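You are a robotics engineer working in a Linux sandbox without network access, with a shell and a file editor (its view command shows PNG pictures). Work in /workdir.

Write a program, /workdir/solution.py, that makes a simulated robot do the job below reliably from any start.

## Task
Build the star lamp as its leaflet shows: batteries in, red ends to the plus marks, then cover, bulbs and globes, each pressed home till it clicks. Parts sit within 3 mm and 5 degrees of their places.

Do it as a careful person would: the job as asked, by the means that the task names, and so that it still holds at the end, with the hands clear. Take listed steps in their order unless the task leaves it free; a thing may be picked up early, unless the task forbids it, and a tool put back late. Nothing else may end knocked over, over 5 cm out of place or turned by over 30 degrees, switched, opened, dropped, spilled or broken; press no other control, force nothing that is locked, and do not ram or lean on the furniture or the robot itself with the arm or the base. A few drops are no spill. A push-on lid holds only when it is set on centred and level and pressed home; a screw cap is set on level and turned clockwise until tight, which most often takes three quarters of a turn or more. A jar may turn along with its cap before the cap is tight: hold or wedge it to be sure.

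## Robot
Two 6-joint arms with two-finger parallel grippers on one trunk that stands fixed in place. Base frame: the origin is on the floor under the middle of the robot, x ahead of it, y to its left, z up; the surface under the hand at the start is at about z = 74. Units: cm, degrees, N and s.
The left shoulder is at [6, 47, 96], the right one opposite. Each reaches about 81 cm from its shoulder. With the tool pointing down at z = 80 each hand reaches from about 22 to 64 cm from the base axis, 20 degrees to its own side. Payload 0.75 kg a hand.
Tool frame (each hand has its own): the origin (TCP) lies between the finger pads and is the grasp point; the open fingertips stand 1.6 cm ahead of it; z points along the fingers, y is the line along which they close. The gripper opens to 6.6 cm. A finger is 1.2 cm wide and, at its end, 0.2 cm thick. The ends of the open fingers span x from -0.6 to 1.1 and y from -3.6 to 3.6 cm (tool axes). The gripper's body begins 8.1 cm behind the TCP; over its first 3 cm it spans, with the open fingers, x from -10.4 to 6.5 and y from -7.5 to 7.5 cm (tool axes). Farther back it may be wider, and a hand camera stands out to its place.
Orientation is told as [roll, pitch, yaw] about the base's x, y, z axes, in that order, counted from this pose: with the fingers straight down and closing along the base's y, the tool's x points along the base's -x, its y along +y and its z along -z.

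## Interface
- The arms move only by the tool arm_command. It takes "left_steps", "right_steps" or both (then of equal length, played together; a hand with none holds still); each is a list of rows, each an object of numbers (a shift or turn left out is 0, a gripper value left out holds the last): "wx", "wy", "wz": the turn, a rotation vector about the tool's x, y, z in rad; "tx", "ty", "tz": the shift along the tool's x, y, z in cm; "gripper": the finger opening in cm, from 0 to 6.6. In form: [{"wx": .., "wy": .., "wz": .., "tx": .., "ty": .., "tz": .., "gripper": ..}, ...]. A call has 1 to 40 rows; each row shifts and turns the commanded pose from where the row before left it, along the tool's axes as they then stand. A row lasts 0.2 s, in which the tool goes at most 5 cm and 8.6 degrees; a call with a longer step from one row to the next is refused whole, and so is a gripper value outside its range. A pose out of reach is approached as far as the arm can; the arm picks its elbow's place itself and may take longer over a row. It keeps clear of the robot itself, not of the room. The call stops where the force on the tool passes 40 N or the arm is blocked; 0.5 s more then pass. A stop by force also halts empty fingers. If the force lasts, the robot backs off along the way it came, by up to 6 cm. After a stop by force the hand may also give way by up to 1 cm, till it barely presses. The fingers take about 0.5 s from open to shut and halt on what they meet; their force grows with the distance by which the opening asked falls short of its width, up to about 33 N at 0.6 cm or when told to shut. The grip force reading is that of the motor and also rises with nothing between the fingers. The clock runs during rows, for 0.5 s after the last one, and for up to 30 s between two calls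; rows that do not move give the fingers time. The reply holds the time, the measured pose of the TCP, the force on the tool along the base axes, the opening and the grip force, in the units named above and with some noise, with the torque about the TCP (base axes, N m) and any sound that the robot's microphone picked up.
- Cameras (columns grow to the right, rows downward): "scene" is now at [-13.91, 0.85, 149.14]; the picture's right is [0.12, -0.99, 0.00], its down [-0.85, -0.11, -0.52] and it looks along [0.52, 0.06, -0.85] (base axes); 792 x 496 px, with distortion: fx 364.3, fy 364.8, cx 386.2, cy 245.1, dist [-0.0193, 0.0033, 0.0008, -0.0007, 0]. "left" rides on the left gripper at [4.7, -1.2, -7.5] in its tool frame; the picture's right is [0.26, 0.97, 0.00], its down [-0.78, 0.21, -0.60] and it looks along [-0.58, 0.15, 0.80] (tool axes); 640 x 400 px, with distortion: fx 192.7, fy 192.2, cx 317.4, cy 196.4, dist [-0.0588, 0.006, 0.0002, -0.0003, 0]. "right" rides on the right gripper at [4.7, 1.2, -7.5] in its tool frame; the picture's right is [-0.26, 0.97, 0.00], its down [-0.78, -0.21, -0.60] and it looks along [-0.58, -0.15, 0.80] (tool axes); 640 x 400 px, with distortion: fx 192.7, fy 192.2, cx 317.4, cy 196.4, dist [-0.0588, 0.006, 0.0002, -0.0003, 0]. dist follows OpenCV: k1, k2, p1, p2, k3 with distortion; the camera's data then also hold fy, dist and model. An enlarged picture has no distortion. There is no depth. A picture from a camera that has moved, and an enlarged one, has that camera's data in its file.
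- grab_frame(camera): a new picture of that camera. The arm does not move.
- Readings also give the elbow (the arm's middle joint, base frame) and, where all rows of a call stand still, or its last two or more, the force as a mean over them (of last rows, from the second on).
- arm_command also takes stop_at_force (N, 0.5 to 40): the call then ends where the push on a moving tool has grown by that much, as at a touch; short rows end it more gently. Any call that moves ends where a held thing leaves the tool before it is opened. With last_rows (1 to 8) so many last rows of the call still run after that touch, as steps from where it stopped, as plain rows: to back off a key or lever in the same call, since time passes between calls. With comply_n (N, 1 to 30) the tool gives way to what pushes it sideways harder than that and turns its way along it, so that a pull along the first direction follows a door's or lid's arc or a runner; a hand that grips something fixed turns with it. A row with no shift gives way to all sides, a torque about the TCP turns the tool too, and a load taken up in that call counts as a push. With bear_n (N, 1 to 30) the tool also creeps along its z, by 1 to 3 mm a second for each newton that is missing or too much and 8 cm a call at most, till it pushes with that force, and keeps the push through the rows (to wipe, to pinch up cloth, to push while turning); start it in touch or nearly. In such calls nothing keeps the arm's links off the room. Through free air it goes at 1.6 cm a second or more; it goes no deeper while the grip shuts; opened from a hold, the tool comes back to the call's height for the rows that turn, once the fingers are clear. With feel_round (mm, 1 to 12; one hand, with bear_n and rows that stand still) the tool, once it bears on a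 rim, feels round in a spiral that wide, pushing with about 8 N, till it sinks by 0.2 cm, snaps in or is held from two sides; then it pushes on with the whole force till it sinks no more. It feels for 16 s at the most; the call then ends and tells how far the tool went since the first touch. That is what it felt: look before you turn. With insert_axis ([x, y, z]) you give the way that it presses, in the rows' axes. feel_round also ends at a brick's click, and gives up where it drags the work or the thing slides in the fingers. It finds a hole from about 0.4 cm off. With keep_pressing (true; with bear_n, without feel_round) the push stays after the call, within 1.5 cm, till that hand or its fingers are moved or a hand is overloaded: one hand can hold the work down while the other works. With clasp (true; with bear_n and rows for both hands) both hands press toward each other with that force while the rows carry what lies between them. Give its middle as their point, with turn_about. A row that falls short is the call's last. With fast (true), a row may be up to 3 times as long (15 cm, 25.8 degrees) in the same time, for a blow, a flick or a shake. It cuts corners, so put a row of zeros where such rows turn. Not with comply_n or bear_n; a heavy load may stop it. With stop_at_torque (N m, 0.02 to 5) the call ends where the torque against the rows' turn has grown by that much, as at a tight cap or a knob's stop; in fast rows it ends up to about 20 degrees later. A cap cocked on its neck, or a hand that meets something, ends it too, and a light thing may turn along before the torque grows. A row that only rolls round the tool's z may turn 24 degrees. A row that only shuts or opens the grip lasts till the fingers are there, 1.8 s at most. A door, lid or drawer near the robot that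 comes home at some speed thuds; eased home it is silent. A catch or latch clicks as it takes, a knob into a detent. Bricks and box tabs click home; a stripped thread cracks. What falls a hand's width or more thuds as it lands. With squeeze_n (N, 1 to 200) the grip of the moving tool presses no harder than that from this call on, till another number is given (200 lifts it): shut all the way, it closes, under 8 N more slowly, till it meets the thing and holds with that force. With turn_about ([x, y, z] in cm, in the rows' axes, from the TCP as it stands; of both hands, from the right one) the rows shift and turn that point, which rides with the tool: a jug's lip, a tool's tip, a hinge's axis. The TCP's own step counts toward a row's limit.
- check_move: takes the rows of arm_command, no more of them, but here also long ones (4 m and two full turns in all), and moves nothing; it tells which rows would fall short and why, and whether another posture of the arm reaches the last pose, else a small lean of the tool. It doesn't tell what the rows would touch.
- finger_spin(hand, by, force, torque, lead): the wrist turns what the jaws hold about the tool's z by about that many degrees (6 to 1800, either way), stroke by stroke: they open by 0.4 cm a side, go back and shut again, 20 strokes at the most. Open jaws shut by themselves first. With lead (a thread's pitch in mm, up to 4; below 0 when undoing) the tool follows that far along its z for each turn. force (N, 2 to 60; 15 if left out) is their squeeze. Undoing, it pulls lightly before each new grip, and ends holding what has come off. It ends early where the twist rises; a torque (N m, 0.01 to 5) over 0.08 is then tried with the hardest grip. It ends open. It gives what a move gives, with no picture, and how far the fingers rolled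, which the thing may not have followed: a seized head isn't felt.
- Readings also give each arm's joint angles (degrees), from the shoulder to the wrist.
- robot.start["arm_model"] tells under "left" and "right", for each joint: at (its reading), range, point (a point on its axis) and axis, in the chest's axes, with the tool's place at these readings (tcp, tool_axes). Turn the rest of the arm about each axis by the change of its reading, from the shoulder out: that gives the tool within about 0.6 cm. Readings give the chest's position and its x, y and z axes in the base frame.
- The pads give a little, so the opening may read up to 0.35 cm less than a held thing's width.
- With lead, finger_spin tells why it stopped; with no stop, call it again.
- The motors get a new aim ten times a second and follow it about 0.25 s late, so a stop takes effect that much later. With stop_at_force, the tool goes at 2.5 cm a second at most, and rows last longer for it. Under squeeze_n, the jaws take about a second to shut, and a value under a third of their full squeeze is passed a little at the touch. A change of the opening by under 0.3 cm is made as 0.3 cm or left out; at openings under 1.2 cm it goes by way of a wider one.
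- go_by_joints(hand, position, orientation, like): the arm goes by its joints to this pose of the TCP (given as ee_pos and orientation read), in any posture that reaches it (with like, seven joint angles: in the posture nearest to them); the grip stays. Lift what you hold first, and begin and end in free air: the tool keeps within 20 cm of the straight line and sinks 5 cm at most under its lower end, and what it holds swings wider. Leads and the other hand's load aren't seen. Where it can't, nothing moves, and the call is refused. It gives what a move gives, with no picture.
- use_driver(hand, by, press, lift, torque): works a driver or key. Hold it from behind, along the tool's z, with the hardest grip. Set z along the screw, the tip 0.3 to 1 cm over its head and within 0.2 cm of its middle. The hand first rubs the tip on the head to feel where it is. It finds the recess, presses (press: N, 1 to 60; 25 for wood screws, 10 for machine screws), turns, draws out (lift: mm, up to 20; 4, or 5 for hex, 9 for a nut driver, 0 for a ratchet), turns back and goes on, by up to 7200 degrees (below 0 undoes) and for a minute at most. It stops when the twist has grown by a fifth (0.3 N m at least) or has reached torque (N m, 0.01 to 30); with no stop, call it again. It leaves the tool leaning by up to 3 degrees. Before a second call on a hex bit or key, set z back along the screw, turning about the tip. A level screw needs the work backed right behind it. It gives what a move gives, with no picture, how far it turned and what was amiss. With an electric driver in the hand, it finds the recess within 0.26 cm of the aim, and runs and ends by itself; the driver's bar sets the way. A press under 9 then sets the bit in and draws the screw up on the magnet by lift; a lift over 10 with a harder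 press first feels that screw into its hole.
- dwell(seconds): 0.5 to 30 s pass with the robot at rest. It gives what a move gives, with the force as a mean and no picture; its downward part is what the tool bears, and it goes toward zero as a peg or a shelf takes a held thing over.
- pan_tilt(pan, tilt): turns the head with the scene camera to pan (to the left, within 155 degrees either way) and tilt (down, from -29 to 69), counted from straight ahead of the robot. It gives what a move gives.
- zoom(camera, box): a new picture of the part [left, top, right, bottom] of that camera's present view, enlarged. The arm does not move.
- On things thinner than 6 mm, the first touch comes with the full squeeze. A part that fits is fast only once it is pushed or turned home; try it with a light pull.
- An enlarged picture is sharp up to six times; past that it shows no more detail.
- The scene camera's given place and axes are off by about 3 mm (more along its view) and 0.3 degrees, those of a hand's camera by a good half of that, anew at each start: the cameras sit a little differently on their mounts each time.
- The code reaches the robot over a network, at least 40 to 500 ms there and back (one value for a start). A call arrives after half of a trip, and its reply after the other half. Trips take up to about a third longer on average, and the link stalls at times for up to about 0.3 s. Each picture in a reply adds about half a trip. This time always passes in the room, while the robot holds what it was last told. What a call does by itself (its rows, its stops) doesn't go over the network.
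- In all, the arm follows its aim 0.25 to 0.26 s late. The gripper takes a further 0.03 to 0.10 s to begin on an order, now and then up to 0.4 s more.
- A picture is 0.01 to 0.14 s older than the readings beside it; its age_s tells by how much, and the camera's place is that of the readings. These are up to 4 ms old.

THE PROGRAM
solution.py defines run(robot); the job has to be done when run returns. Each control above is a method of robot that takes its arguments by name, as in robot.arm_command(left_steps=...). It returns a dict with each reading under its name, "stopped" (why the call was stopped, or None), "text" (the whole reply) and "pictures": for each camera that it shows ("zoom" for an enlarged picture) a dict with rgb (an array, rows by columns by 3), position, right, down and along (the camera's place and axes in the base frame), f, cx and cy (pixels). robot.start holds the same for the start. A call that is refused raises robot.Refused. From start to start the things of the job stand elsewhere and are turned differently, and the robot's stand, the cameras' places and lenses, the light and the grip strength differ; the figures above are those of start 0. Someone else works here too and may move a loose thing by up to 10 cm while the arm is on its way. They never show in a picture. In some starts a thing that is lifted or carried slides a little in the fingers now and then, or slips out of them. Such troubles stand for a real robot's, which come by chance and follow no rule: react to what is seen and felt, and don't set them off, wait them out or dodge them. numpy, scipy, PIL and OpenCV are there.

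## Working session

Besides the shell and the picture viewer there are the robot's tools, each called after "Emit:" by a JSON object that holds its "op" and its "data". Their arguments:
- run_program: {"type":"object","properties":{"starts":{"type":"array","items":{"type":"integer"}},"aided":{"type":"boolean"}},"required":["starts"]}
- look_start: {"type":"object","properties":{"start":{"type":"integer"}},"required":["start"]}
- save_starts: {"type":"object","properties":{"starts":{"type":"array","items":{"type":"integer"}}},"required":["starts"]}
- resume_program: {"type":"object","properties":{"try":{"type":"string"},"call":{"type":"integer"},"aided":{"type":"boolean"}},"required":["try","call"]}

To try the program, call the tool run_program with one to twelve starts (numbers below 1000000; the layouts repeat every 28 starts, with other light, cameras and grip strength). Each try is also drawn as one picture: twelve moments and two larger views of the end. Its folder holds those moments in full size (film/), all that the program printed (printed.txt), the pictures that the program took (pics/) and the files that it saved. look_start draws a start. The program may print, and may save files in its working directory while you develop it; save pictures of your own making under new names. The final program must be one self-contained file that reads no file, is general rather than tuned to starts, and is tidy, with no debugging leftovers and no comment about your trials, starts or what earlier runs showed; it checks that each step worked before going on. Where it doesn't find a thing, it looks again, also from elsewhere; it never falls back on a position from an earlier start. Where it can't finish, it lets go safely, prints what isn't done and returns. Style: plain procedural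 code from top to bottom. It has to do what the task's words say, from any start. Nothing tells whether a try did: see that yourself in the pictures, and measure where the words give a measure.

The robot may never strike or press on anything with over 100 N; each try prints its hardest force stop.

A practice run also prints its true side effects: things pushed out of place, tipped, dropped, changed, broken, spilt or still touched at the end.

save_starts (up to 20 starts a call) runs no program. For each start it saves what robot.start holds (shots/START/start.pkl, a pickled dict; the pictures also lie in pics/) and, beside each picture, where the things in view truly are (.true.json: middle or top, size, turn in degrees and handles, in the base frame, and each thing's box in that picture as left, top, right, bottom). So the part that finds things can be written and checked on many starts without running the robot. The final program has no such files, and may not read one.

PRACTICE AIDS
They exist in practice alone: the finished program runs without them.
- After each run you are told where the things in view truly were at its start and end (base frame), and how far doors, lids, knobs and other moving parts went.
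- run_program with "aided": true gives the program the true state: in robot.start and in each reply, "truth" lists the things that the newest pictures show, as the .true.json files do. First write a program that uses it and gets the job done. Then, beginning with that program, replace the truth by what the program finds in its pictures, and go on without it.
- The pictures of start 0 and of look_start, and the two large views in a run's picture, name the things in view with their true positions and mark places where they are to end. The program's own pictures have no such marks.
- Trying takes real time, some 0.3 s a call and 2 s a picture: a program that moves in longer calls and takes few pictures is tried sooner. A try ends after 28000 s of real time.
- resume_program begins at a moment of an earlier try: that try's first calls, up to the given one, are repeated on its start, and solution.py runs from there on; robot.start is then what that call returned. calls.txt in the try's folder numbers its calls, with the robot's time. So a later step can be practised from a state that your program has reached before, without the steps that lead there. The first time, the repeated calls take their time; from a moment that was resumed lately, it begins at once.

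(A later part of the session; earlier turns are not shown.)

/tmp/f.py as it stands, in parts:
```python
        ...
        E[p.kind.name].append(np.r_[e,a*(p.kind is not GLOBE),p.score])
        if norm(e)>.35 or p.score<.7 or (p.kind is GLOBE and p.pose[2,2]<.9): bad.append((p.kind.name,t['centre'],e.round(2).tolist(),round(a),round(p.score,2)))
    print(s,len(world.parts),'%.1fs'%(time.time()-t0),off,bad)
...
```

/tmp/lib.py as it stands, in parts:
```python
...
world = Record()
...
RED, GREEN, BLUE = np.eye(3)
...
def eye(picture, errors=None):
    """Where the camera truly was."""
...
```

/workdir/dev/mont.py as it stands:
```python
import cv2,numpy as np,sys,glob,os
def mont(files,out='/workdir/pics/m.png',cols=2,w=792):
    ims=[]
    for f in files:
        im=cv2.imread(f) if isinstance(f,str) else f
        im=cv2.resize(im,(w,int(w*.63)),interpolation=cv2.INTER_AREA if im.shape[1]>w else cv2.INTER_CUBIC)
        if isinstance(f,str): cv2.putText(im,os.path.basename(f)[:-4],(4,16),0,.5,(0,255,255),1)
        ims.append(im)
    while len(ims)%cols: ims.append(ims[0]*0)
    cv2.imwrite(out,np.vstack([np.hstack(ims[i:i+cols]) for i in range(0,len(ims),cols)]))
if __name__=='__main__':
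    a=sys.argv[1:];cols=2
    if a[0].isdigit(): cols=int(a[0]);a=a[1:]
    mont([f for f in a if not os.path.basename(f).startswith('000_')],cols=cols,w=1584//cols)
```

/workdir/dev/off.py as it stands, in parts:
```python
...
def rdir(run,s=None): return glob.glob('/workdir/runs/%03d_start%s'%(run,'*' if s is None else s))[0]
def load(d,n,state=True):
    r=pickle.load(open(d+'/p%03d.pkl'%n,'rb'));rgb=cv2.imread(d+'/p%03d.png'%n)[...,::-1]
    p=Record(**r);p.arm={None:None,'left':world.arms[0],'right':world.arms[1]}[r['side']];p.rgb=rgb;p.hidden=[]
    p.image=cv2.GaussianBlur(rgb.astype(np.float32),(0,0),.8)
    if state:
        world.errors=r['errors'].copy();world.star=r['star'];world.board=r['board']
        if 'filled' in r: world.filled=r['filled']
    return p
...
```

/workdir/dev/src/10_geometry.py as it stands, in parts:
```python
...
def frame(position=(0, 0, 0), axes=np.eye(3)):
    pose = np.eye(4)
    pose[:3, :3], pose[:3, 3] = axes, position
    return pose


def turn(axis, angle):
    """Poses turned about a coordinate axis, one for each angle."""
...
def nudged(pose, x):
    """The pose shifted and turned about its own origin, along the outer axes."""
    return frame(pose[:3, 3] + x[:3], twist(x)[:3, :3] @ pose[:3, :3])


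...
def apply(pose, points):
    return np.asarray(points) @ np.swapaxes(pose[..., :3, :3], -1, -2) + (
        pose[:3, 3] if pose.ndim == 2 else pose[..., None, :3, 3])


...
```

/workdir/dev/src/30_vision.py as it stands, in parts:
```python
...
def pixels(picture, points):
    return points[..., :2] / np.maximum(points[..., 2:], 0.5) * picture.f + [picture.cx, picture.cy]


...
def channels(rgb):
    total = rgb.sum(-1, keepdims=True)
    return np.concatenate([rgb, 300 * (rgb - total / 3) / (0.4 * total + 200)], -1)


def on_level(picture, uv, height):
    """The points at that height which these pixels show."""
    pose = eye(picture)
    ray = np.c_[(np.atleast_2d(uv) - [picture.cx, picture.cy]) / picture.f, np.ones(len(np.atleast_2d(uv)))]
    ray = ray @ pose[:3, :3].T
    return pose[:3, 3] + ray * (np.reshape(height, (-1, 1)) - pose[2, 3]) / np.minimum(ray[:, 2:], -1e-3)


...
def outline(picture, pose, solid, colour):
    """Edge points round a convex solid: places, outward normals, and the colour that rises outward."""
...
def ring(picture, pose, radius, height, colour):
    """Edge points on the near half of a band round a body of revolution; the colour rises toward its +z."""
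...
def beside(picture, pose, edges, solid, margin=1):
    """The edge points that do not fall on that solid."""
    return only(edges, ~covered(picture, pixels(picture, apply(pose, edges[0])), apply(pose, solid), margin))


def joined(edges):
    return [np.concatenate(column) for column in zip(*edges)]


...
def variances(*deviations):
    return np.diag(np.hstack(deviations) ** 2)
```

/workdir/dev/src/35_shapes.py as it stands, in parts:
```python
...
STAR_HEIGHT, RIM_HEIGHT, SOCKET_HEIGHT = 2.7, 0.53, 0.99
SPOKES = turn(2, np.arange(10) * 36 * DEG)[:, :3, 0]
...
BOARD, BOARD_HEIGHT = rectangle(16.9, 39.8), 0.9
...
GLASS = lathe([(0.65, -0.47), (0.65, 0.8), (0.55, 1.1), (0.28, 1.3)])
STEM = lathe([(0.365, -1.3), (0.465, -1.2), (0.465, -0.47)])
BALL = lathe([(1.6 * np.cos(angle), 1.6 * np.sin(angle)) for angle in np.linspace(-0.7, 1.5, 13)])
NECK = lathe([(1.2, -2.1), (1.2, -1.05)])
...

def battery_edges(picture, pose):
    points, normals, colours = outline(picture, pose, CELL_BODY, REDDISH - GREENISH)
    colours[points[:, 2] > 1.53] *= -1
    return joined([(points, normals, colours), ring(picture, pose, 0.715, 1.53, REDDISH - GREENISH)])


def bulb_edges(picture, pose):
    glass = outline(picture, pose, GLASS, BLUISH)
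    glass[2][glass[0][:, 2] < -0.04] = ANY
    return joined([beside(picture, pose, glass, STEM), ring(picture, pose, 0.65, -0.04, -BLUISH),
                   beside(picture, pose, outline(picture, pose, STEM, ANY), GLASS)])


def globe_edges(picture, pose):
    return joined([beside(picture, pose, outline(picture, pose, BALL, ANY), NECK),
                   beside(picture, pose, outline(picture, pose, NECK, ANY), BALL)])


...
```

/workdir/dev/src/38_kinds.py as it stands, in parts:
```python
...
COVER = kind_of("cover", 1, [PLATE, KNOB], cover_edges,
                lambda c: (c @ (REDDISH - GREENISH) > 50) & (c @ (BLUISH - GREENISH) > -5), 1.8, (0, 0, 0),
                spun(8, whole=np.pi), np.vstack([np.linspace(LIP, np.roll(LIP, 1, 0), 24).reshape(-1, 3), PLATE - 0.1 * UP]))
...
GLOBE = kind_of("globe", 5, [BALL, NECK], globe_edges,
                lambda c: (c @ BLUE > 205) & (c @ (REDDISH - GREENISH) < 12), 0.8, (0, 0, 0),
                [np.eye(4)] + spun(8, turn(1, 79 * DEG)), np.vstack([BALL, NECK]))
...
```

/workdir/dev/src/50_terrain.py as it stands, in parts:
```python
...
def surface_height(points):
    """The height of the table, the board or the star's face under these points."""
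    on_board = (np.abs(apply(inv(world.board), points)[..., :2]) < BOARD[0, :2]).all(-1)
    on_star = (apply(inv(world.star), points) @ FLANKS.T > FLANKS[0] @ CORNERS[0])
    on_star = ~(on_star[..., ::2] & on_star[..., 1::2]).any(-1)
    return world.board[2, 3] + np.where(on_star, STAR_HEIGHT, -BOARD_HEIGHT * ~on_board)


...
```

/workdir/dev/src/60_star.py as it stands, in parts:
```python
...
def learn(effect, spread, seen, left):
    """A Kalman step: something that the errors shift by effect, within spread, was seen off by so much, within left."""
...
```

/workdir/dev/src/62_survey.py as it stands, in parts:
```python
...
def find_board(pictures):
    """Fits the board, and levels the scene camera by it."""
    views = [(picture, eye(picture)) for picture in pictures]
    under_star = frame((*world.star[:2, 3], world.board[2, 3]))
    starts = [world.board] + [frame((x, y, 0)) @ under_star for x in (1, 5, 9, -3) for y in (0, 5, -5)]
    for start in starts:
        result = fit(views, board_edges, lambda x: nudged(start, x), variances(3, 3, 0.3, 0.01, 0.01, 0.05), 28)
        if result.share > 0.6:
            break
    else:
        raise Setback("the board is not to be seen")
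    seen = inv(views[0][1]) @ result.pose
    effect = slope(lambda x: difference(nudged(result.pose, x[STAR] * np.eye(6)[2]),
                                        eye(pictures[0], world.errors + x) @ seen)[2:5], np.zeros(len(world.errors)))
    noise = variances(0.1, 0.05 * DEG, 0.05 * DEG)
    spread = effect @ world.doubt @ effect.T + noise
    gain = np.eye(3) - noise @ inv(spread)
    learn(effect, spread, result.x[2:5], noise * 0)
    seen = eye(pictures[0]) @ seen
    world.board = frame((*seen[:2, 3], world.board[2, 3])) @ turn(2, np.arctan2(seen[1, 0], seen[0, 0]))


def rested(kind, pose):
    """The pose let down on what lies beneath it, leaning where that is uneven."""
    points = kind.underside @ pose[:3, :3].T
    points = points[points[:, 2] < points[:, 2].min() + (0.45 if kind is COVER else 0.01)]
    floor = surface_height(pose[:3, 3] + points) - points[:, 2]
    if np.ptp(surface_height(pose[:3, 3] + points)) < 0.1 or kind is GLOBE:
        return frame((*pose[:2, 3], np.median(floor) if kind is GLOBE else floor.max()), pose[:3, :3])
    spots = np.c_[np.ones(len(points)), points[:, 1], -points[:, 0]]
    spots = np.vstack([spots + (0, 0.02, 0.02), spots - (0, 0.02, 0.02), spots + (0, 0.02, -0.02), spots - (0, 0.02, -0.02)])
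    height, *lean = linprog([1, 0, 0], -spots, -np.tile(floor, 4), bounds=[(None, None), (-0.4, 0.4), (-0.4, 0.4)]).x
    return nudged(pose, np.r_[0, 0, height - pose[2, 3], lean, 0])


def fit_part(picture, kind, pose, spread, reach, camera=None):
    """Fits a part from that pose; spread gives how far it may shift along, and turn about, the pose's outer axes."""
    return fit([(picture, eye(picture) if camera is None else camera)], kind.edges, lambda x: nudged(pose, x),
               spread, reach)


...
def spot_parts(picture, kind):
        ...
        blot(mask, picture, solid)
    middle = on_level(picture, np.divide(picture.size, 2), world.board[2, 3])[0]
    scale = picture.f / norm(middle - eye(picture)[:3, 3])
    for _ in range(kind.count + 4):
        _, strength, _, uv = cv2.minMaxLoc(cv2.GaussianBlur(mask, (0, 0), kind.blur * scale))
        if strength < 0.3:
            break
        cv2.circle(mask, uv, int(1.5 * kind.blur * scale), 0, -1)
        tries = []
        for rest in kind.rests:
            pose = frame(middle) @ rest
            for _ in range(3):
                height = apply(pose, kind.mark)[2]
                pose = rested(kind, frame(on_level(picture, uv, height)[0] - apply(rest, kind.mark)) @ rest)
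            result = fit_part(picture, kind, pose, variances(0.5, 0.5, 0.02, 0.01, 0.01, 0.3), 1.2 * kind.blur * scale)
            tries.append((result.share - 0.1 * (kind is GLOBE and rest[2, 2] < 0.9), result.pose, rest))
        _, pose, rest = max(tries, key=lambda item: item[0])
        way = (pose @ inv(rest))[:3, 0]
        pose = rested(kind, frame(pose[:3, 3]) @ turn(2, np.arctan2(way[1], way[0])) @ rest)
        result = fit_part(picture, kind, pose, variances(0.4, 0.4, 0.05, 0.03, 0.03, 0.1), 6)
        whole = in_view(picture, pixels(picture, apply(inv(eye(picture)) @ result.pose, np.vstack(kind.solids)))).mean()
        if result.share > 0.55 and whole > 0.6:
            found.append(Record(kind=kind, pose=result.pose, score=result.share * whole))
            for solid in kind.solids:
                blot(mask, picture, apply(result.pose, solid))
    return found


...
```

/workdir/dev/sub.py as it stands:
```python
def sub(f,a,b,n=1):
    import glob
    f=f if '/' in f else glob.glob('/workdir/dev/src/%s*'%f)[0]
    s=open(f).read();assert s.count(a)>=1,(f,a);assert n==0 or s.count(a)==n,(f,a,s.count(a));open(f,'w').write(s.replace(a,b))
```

View /workdir/pics/m.png

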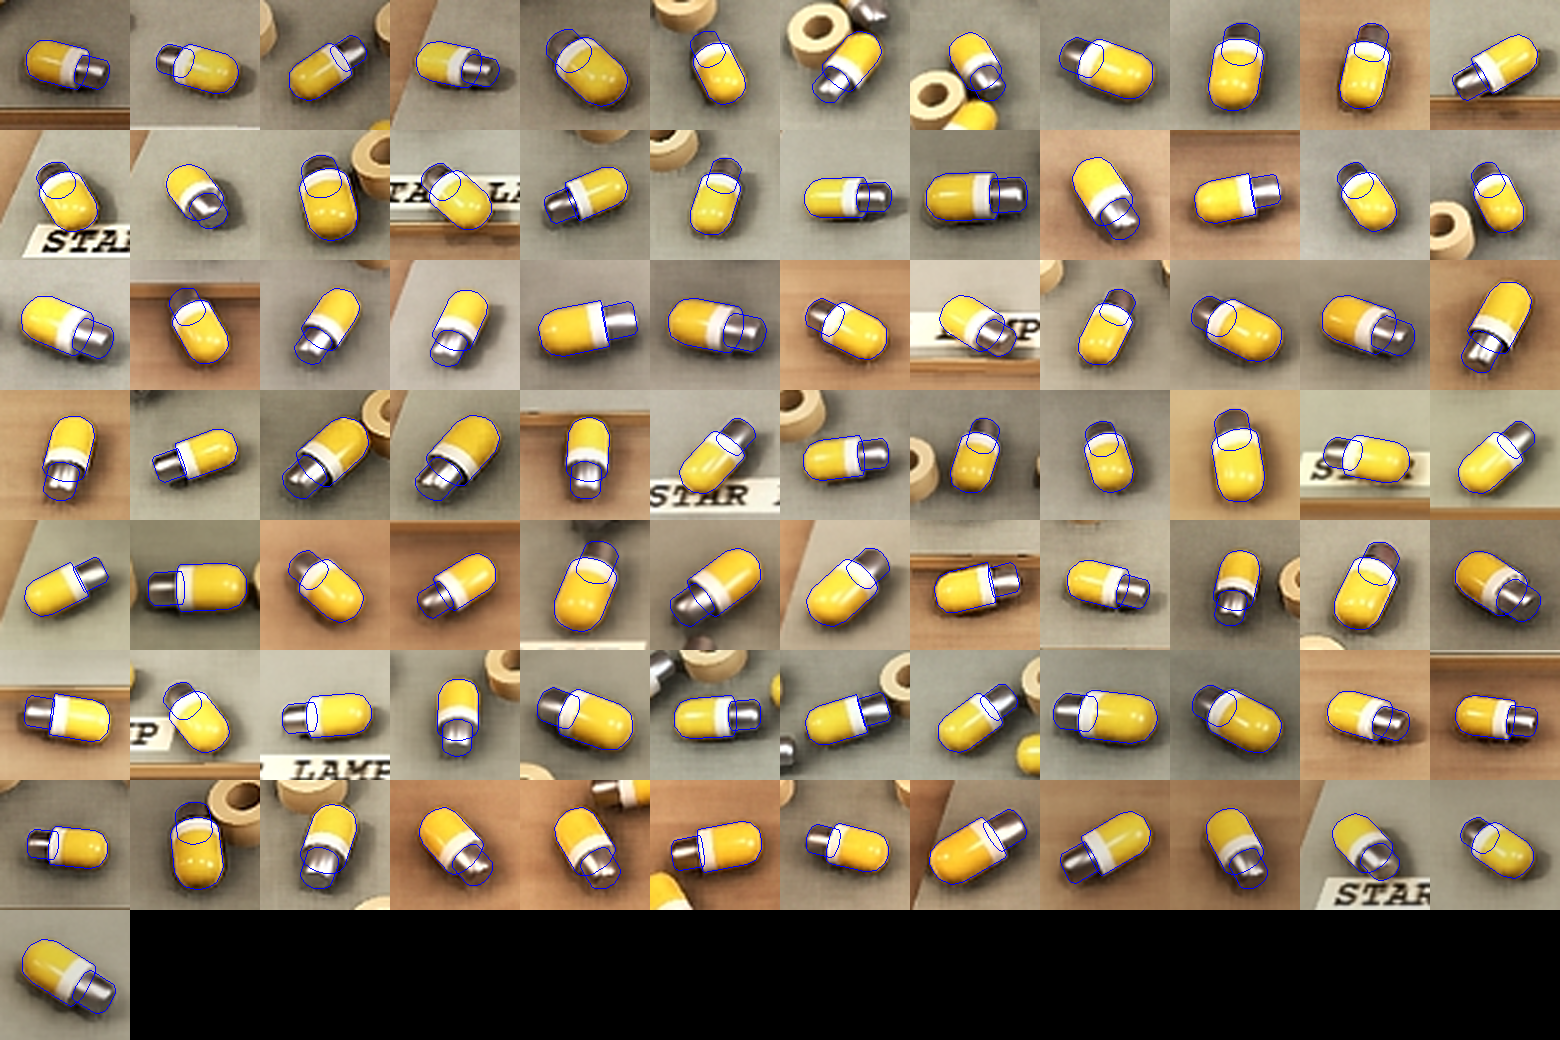

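```bash
cd /workdir; cat > /tmp/e.py <<'E'
import sys;sys.path.insert(0,'dev')
from sub import sub
sub('35','''    glass[2][glass[0][:, 2] < -0.04] = ANY
    return joined([beside(picture, pose, glass, STEM), ring(picture, pose, 0.65, -0.04, -BLUISH),
                   beside(picture, pose, outline(picture, pose, STEM, ANY), GLASS)])


def globe_edges(picture, pose):
    return joined([beside(picture, pose, outline(picture, pose, BALL, ANY), NECK),
                   beside(picture, pose, outline(picture, pose, NECK, ANY), BALL)])
''','''    glass[2][glass[0][:, 2] < -0.04] = white_edge(picture)
    stem = [beside(picture, pose, outline(picture, pose, STEM, ANY), GLASS)] if picture.arm else []
    return joined([beside(picture, pose, glass, STEM), ring(picture, pose, 0.65, -0.04, -BLUISH)] + stem)


def globe_edges(picture, pose):
    return joined([beside(picture, pose, outline(picture, pose, BALL, white_edge(picture)), NECK),
                   beside(picture, pose, outline(picture, pose, NECK, ANY), BALL)])
''')
sub('35','''def battery_edges(''','''def white_edge(picture):
    """In the hand's shadow, white may be darker than what lies behind it."""
    return ANY if picture.arm else -BLUE


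def battery_edges(''')
sub('38','''lambda c: (c @ BLUE > 205) & (c @ (REDDISH - GREENISH) < 12), 0.8''','''whitish, 0.8''')
sub('38','''LYING =''','''def whitish(c):
    around = cv2.morphologyEx(c @ BLUE, cv2.MORPH_OPEN, np.ones((71, 71), np.uint8))
    return (c @ BLUE > 1.2 * around + 10) & (c @ (REDDISH - GREENISH) < 14) & (c @ BLUISH > -16)


LYING =''')
sub('38','(c @ (REDDISH - GREENISH) > 50)','(c @ (REDDISH - GREENISH) > 40)')
s=open('dev/src/62_survey.py').read()
a=s.index('def rested(');b=s.index('def fit_part')
s=s[:a]+'''def leant(kind, pose):
    """A level pose let down on what lies beneath it, which may be a step."""
    points = kind.underside @ pose[:3, :3].T
    points = points[points[:, 2] < points[:, 2].min() + (0.45 if kind is COVER else 0.01)]
    floor = surface_height(pose[:3, 3] + points) - points[:, 2]
    spots = np.vstack([np.c_[np.ones(len(points)), points[:, 1] + a, b - points[:, 0]]
                       for a in (-0.02, 0.02) for b in (-0.02, 0.02)])
    height, *lean = linprog([1, 0, 0], -spots, -np.tile(floor, 4), bounds=[(None, None), (-0.4, 0.4), (-0.4, 0.4)]).x
    return nudged(pose, np.r_[0, 0, height - pose[2, 3], lean, 0])


def lying_at(picture, uv, kind, rest):
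    """The pose of a part that rests in this way and has its mark at that pixel."""
    mark, lift = apply(rest, kind.mark), -apply(rest, kind.underside)[:, 2].min()
    for level in world.board[2, 3] + np.array([STAR_HEIGHT, 0, -BOARD_HEIGHT]):
        pose = frame(on_level(picture, uv, level + lift + mark[2])[0] - mark) @ rest
        if surface_height(pose[:3, 3] + SPOKES * 0.6).max() > level - 0.1:
            break
    if kind in (BATTERY, COVER) and np.ptp(surface_height(apply(pose, kind.underside))) > 0.1:
        for _ in range(3):
            pose = leant(kind, frame(on_level(picture, uv, apply(pose, kind.mark)[2])[0] - mark) @ rest)
    return pose


'''+s[b:]
a=s.index('        tries = []');b=s.index('        whole = in_view')
s=s[:a]+'''        tries = [(fit_part(picture, kind, lying_at(picture, uv, kind, rest), variances(0.5, 0.5, 0.02, 0.01, 0.01, 0.3),
                           1.2 * kind.blur * scale), rest) for rest in kind.rests]
        result, rest = max(tries, key=lambda item: item[0].share + 0.1 * item[1][2, 2])
        uv = pixels(picture, apply(inv(eye(picture)) @ result.pose, kind.mark))
        pose = lying_at(picture, uv, kind, turn(2, result.x[5]) @ rest)
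        lean = 0.01 if np.allclose(pose[2, :3], rest[2, :3]) else 0.08
        result = fit_part(picture, kind, pose, variances(0.4, 0.4, 2 * lean, lean, lean, 0.15), 6)
'''+s[b:]
s=s.replace("    gain = np.eye(3) - noise @ inv(spread)\n","").replace("learn(effect, spread, result.x[2:5], noise * 0)","learn(effect, spread, result.x[2:5], 0)").replace("kind in (BATTERY, COVER)","(kind is BATTERY or kind is COVER)")
open('dev/src/62_survey.py','w').write(s)
s=open('/tmp/f.py').read().replace("norm(e)>.35 or","norm(e)>.6 or");open('dev/t_survey.py','w').write(s)
E
python /tmp/e.py; python dev/t_survey.py
```

```text
10 10 4.0s [-0.43 -0.07  0.11] []
12 10 3.6s [-0.33 -0.33  0.02] [('cover', [35.6, -24.1, 75.5], [0.15, 0.33, -0.01], -1, np.float64(0.64))]
19 8 3.8s [-0.47 -0.7   0.14] []
6 9 3.9s [-0.37 -0.52  0.12] []
9 11 3.6s [-0.26 -0.03  0.14] []
0 9 3.6s [-0.53 -0.3   0.13] []
1 8 3.4s [-0.34 -0.17 -0.  ] []
11 9 3.6s [-0.45 -0.13  0.  ] []
13 9 3.5s [-0.66 -0.11 -0.01] []
14 13 3.5s [-0.64 -0.48 -0.  ] []
15 10 3.6s [-0.21  0.13  0.1 ] []
16 10 3.5s [0.04 0.33 0.14] []
3 9 3.6s [-0.78  0.41  0.19] []
4 12 3.4s [-1.08 -0.94  0.15] []
5 9 3.3s [ 0.   -0.29 -0.14] []
7 13 2.6s [-0.25  0.07  0.11] []
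8 9 3.4s [-0.82 -1.08  0.13] []
battery [0.21 0.16 0.01 0.01 0.94] [0.09 0.08 0.02 0.47 0.05]
cover [ 0.13  0.23 -0.    0.12  0.93] [0.11 0.05 0.01 0.51 0.08]
bulb [ 0.03 -0.08  0.04  0.24  0.95] [0.13 0.09 0.03 8.15 0.05]
globe [-0.04  0.11  0.05  0.    0.95] [0.14 0.14 0.   0.   0.03]
```

```bash
cd /workdir; cat > /tmp/m.py <<'E'
exec(open('/workdir/dev/off.py').read())
ims=[]
for s in (1,0,8,13):
    p=load(rdir(22,s),4);c=channels(p.image);m=whitish(c);im=np.ascontiguousarray(p.rgb[...,::-1]);im[m]=(255,0,0);ims.append(im)
    print(c.dtype,(c@BLUE).dtype)
mont(ims,w=600)
E
python /tmp/m.py
```

```text
float32 float64
float32 float64
float32 float64
float32 float64
```

View /workdir/pics/m.png

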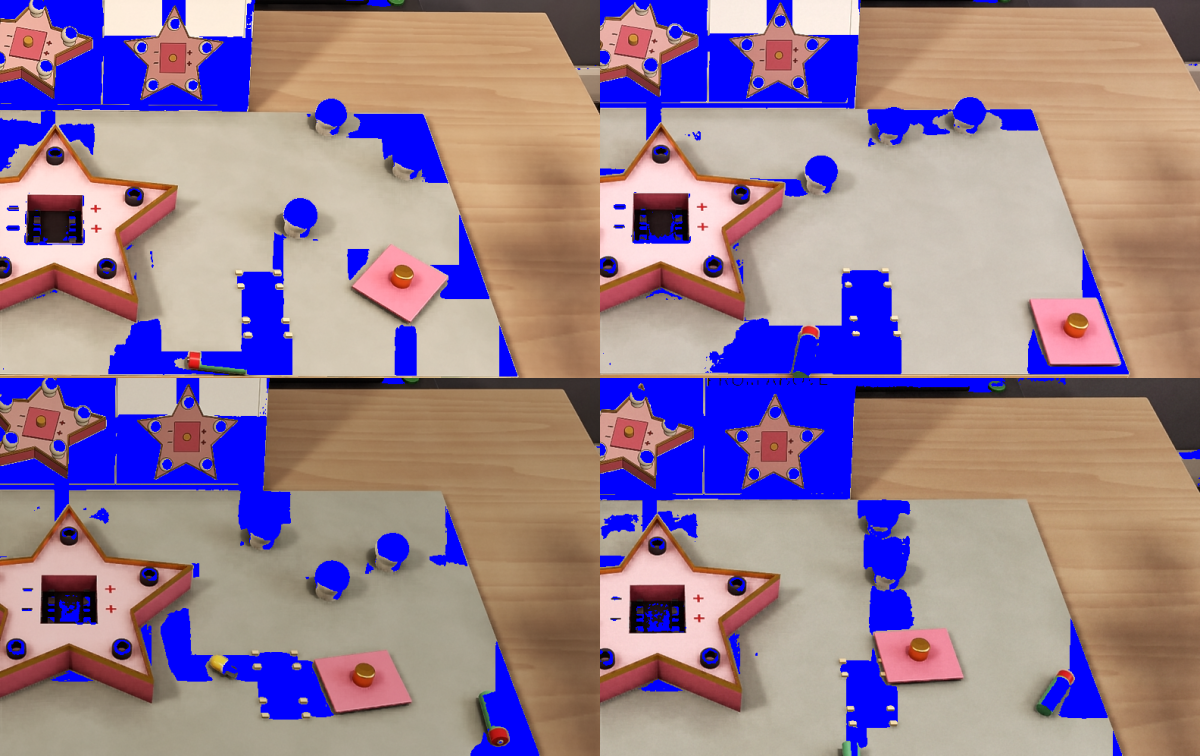

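```bash
cd /workdir; cat > /tmp/e.py <<'E'
import sys;sys.path.insert(0,'dev')
from sub import sub
sub('38','''    around = cv2.morphologyEx(c @ BLUE, cv2.MORPH_OPEN, np.ones((71, 71), np.uint8))
    return (c @ BLUE > 1.2 * around + 10) & (c @ (REDDISH - GREENISH) < 14) & (c @ BLUISH > -16)
''','''    """Pixels without a hue that are brighter than the others of their sort nearby."""
    blue = c @ BLUE
    plain = (np.abs(c @ (REDDISH - GREENISH)) < 16) & (c @ BLUISH > -18) & (blue > 70)
    usual = (blue * plain).sum() / max(plain.sum(), 1)
    around = (cv2.blur(blue * plain, (111, 111)) + 0.2 * usual) / (cv2.blur(1.0 * plain, (111, 111)) + 0.2)
    return plain & (blue > 1.15 * around)
''')
E
python /tmp/e.py; python dev/t_survey.py; sed -i 's/(1,0,8,13)/(1,10,8,13)/; s/rdir(22,s),4/rdir(22-(s==10),s),6 if s in (8,10) else 4/' /tmp/m.py; python /tmp/m.py >/dev/null
```

```text
10 13 2.9s [-0.43 -0.07  0.11] []
12 13 3.4s [-0.33 -0.33  0.02] [('cover', [35.6, -24.1, 75.5], [0.15, 0.33, -0.01], -1, np.float64(0.64))]
19 13 2.3s [-0.47 -0.7   0.14] []
6 13 2.6s [-0.37 -0.52  0.12] []
9 13 3.5s [-0.26 -0.03  0.14] []
0 13 2.3s [-0.53 -0.3   0.13] []
1 13 2.9s [-0.34 -0.17 -0.  ] []
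11 13 2.6s [-0.45 -0.13  0.  ] []
13 13 2.3s [-0.66 -0.11 -0.01] []
14 13 2.3s [-0.64 -0.48 -0.  ] []
15 13 2.8s [-0.21  0.13  0.1 ] []
16 13 2.3s [0.04 0.33 0.14] []
3 13 3.3s [-0.78  0.41  0.19] []
4 13 2.5s [-1.08 -0.94  0.15] []
5 13 2.2s [ 0.   -0.29 -0.14] []
7 13 1.9s [-0.25  0.07  0.11] []
8 13 2.1s [-0.82 -1.08  0.13] []
battery [0.21 0.16 0.01 0.01 0.94] [0.09 0.08 0.02 0.47 0.05]
cover [ 0.13  0.23 -0.    0.12  0.93] [0.11 0.05 0.01 0.51 0.08]
bulb [ 0.03 -0.08  0.04  0.24  0.95] [0.13 0.09 0.03 8.15 0.05]
globe [-0.03  0.09  0.05  0.    0.94] [0.16 0.16 0.   0.   0.03]
```

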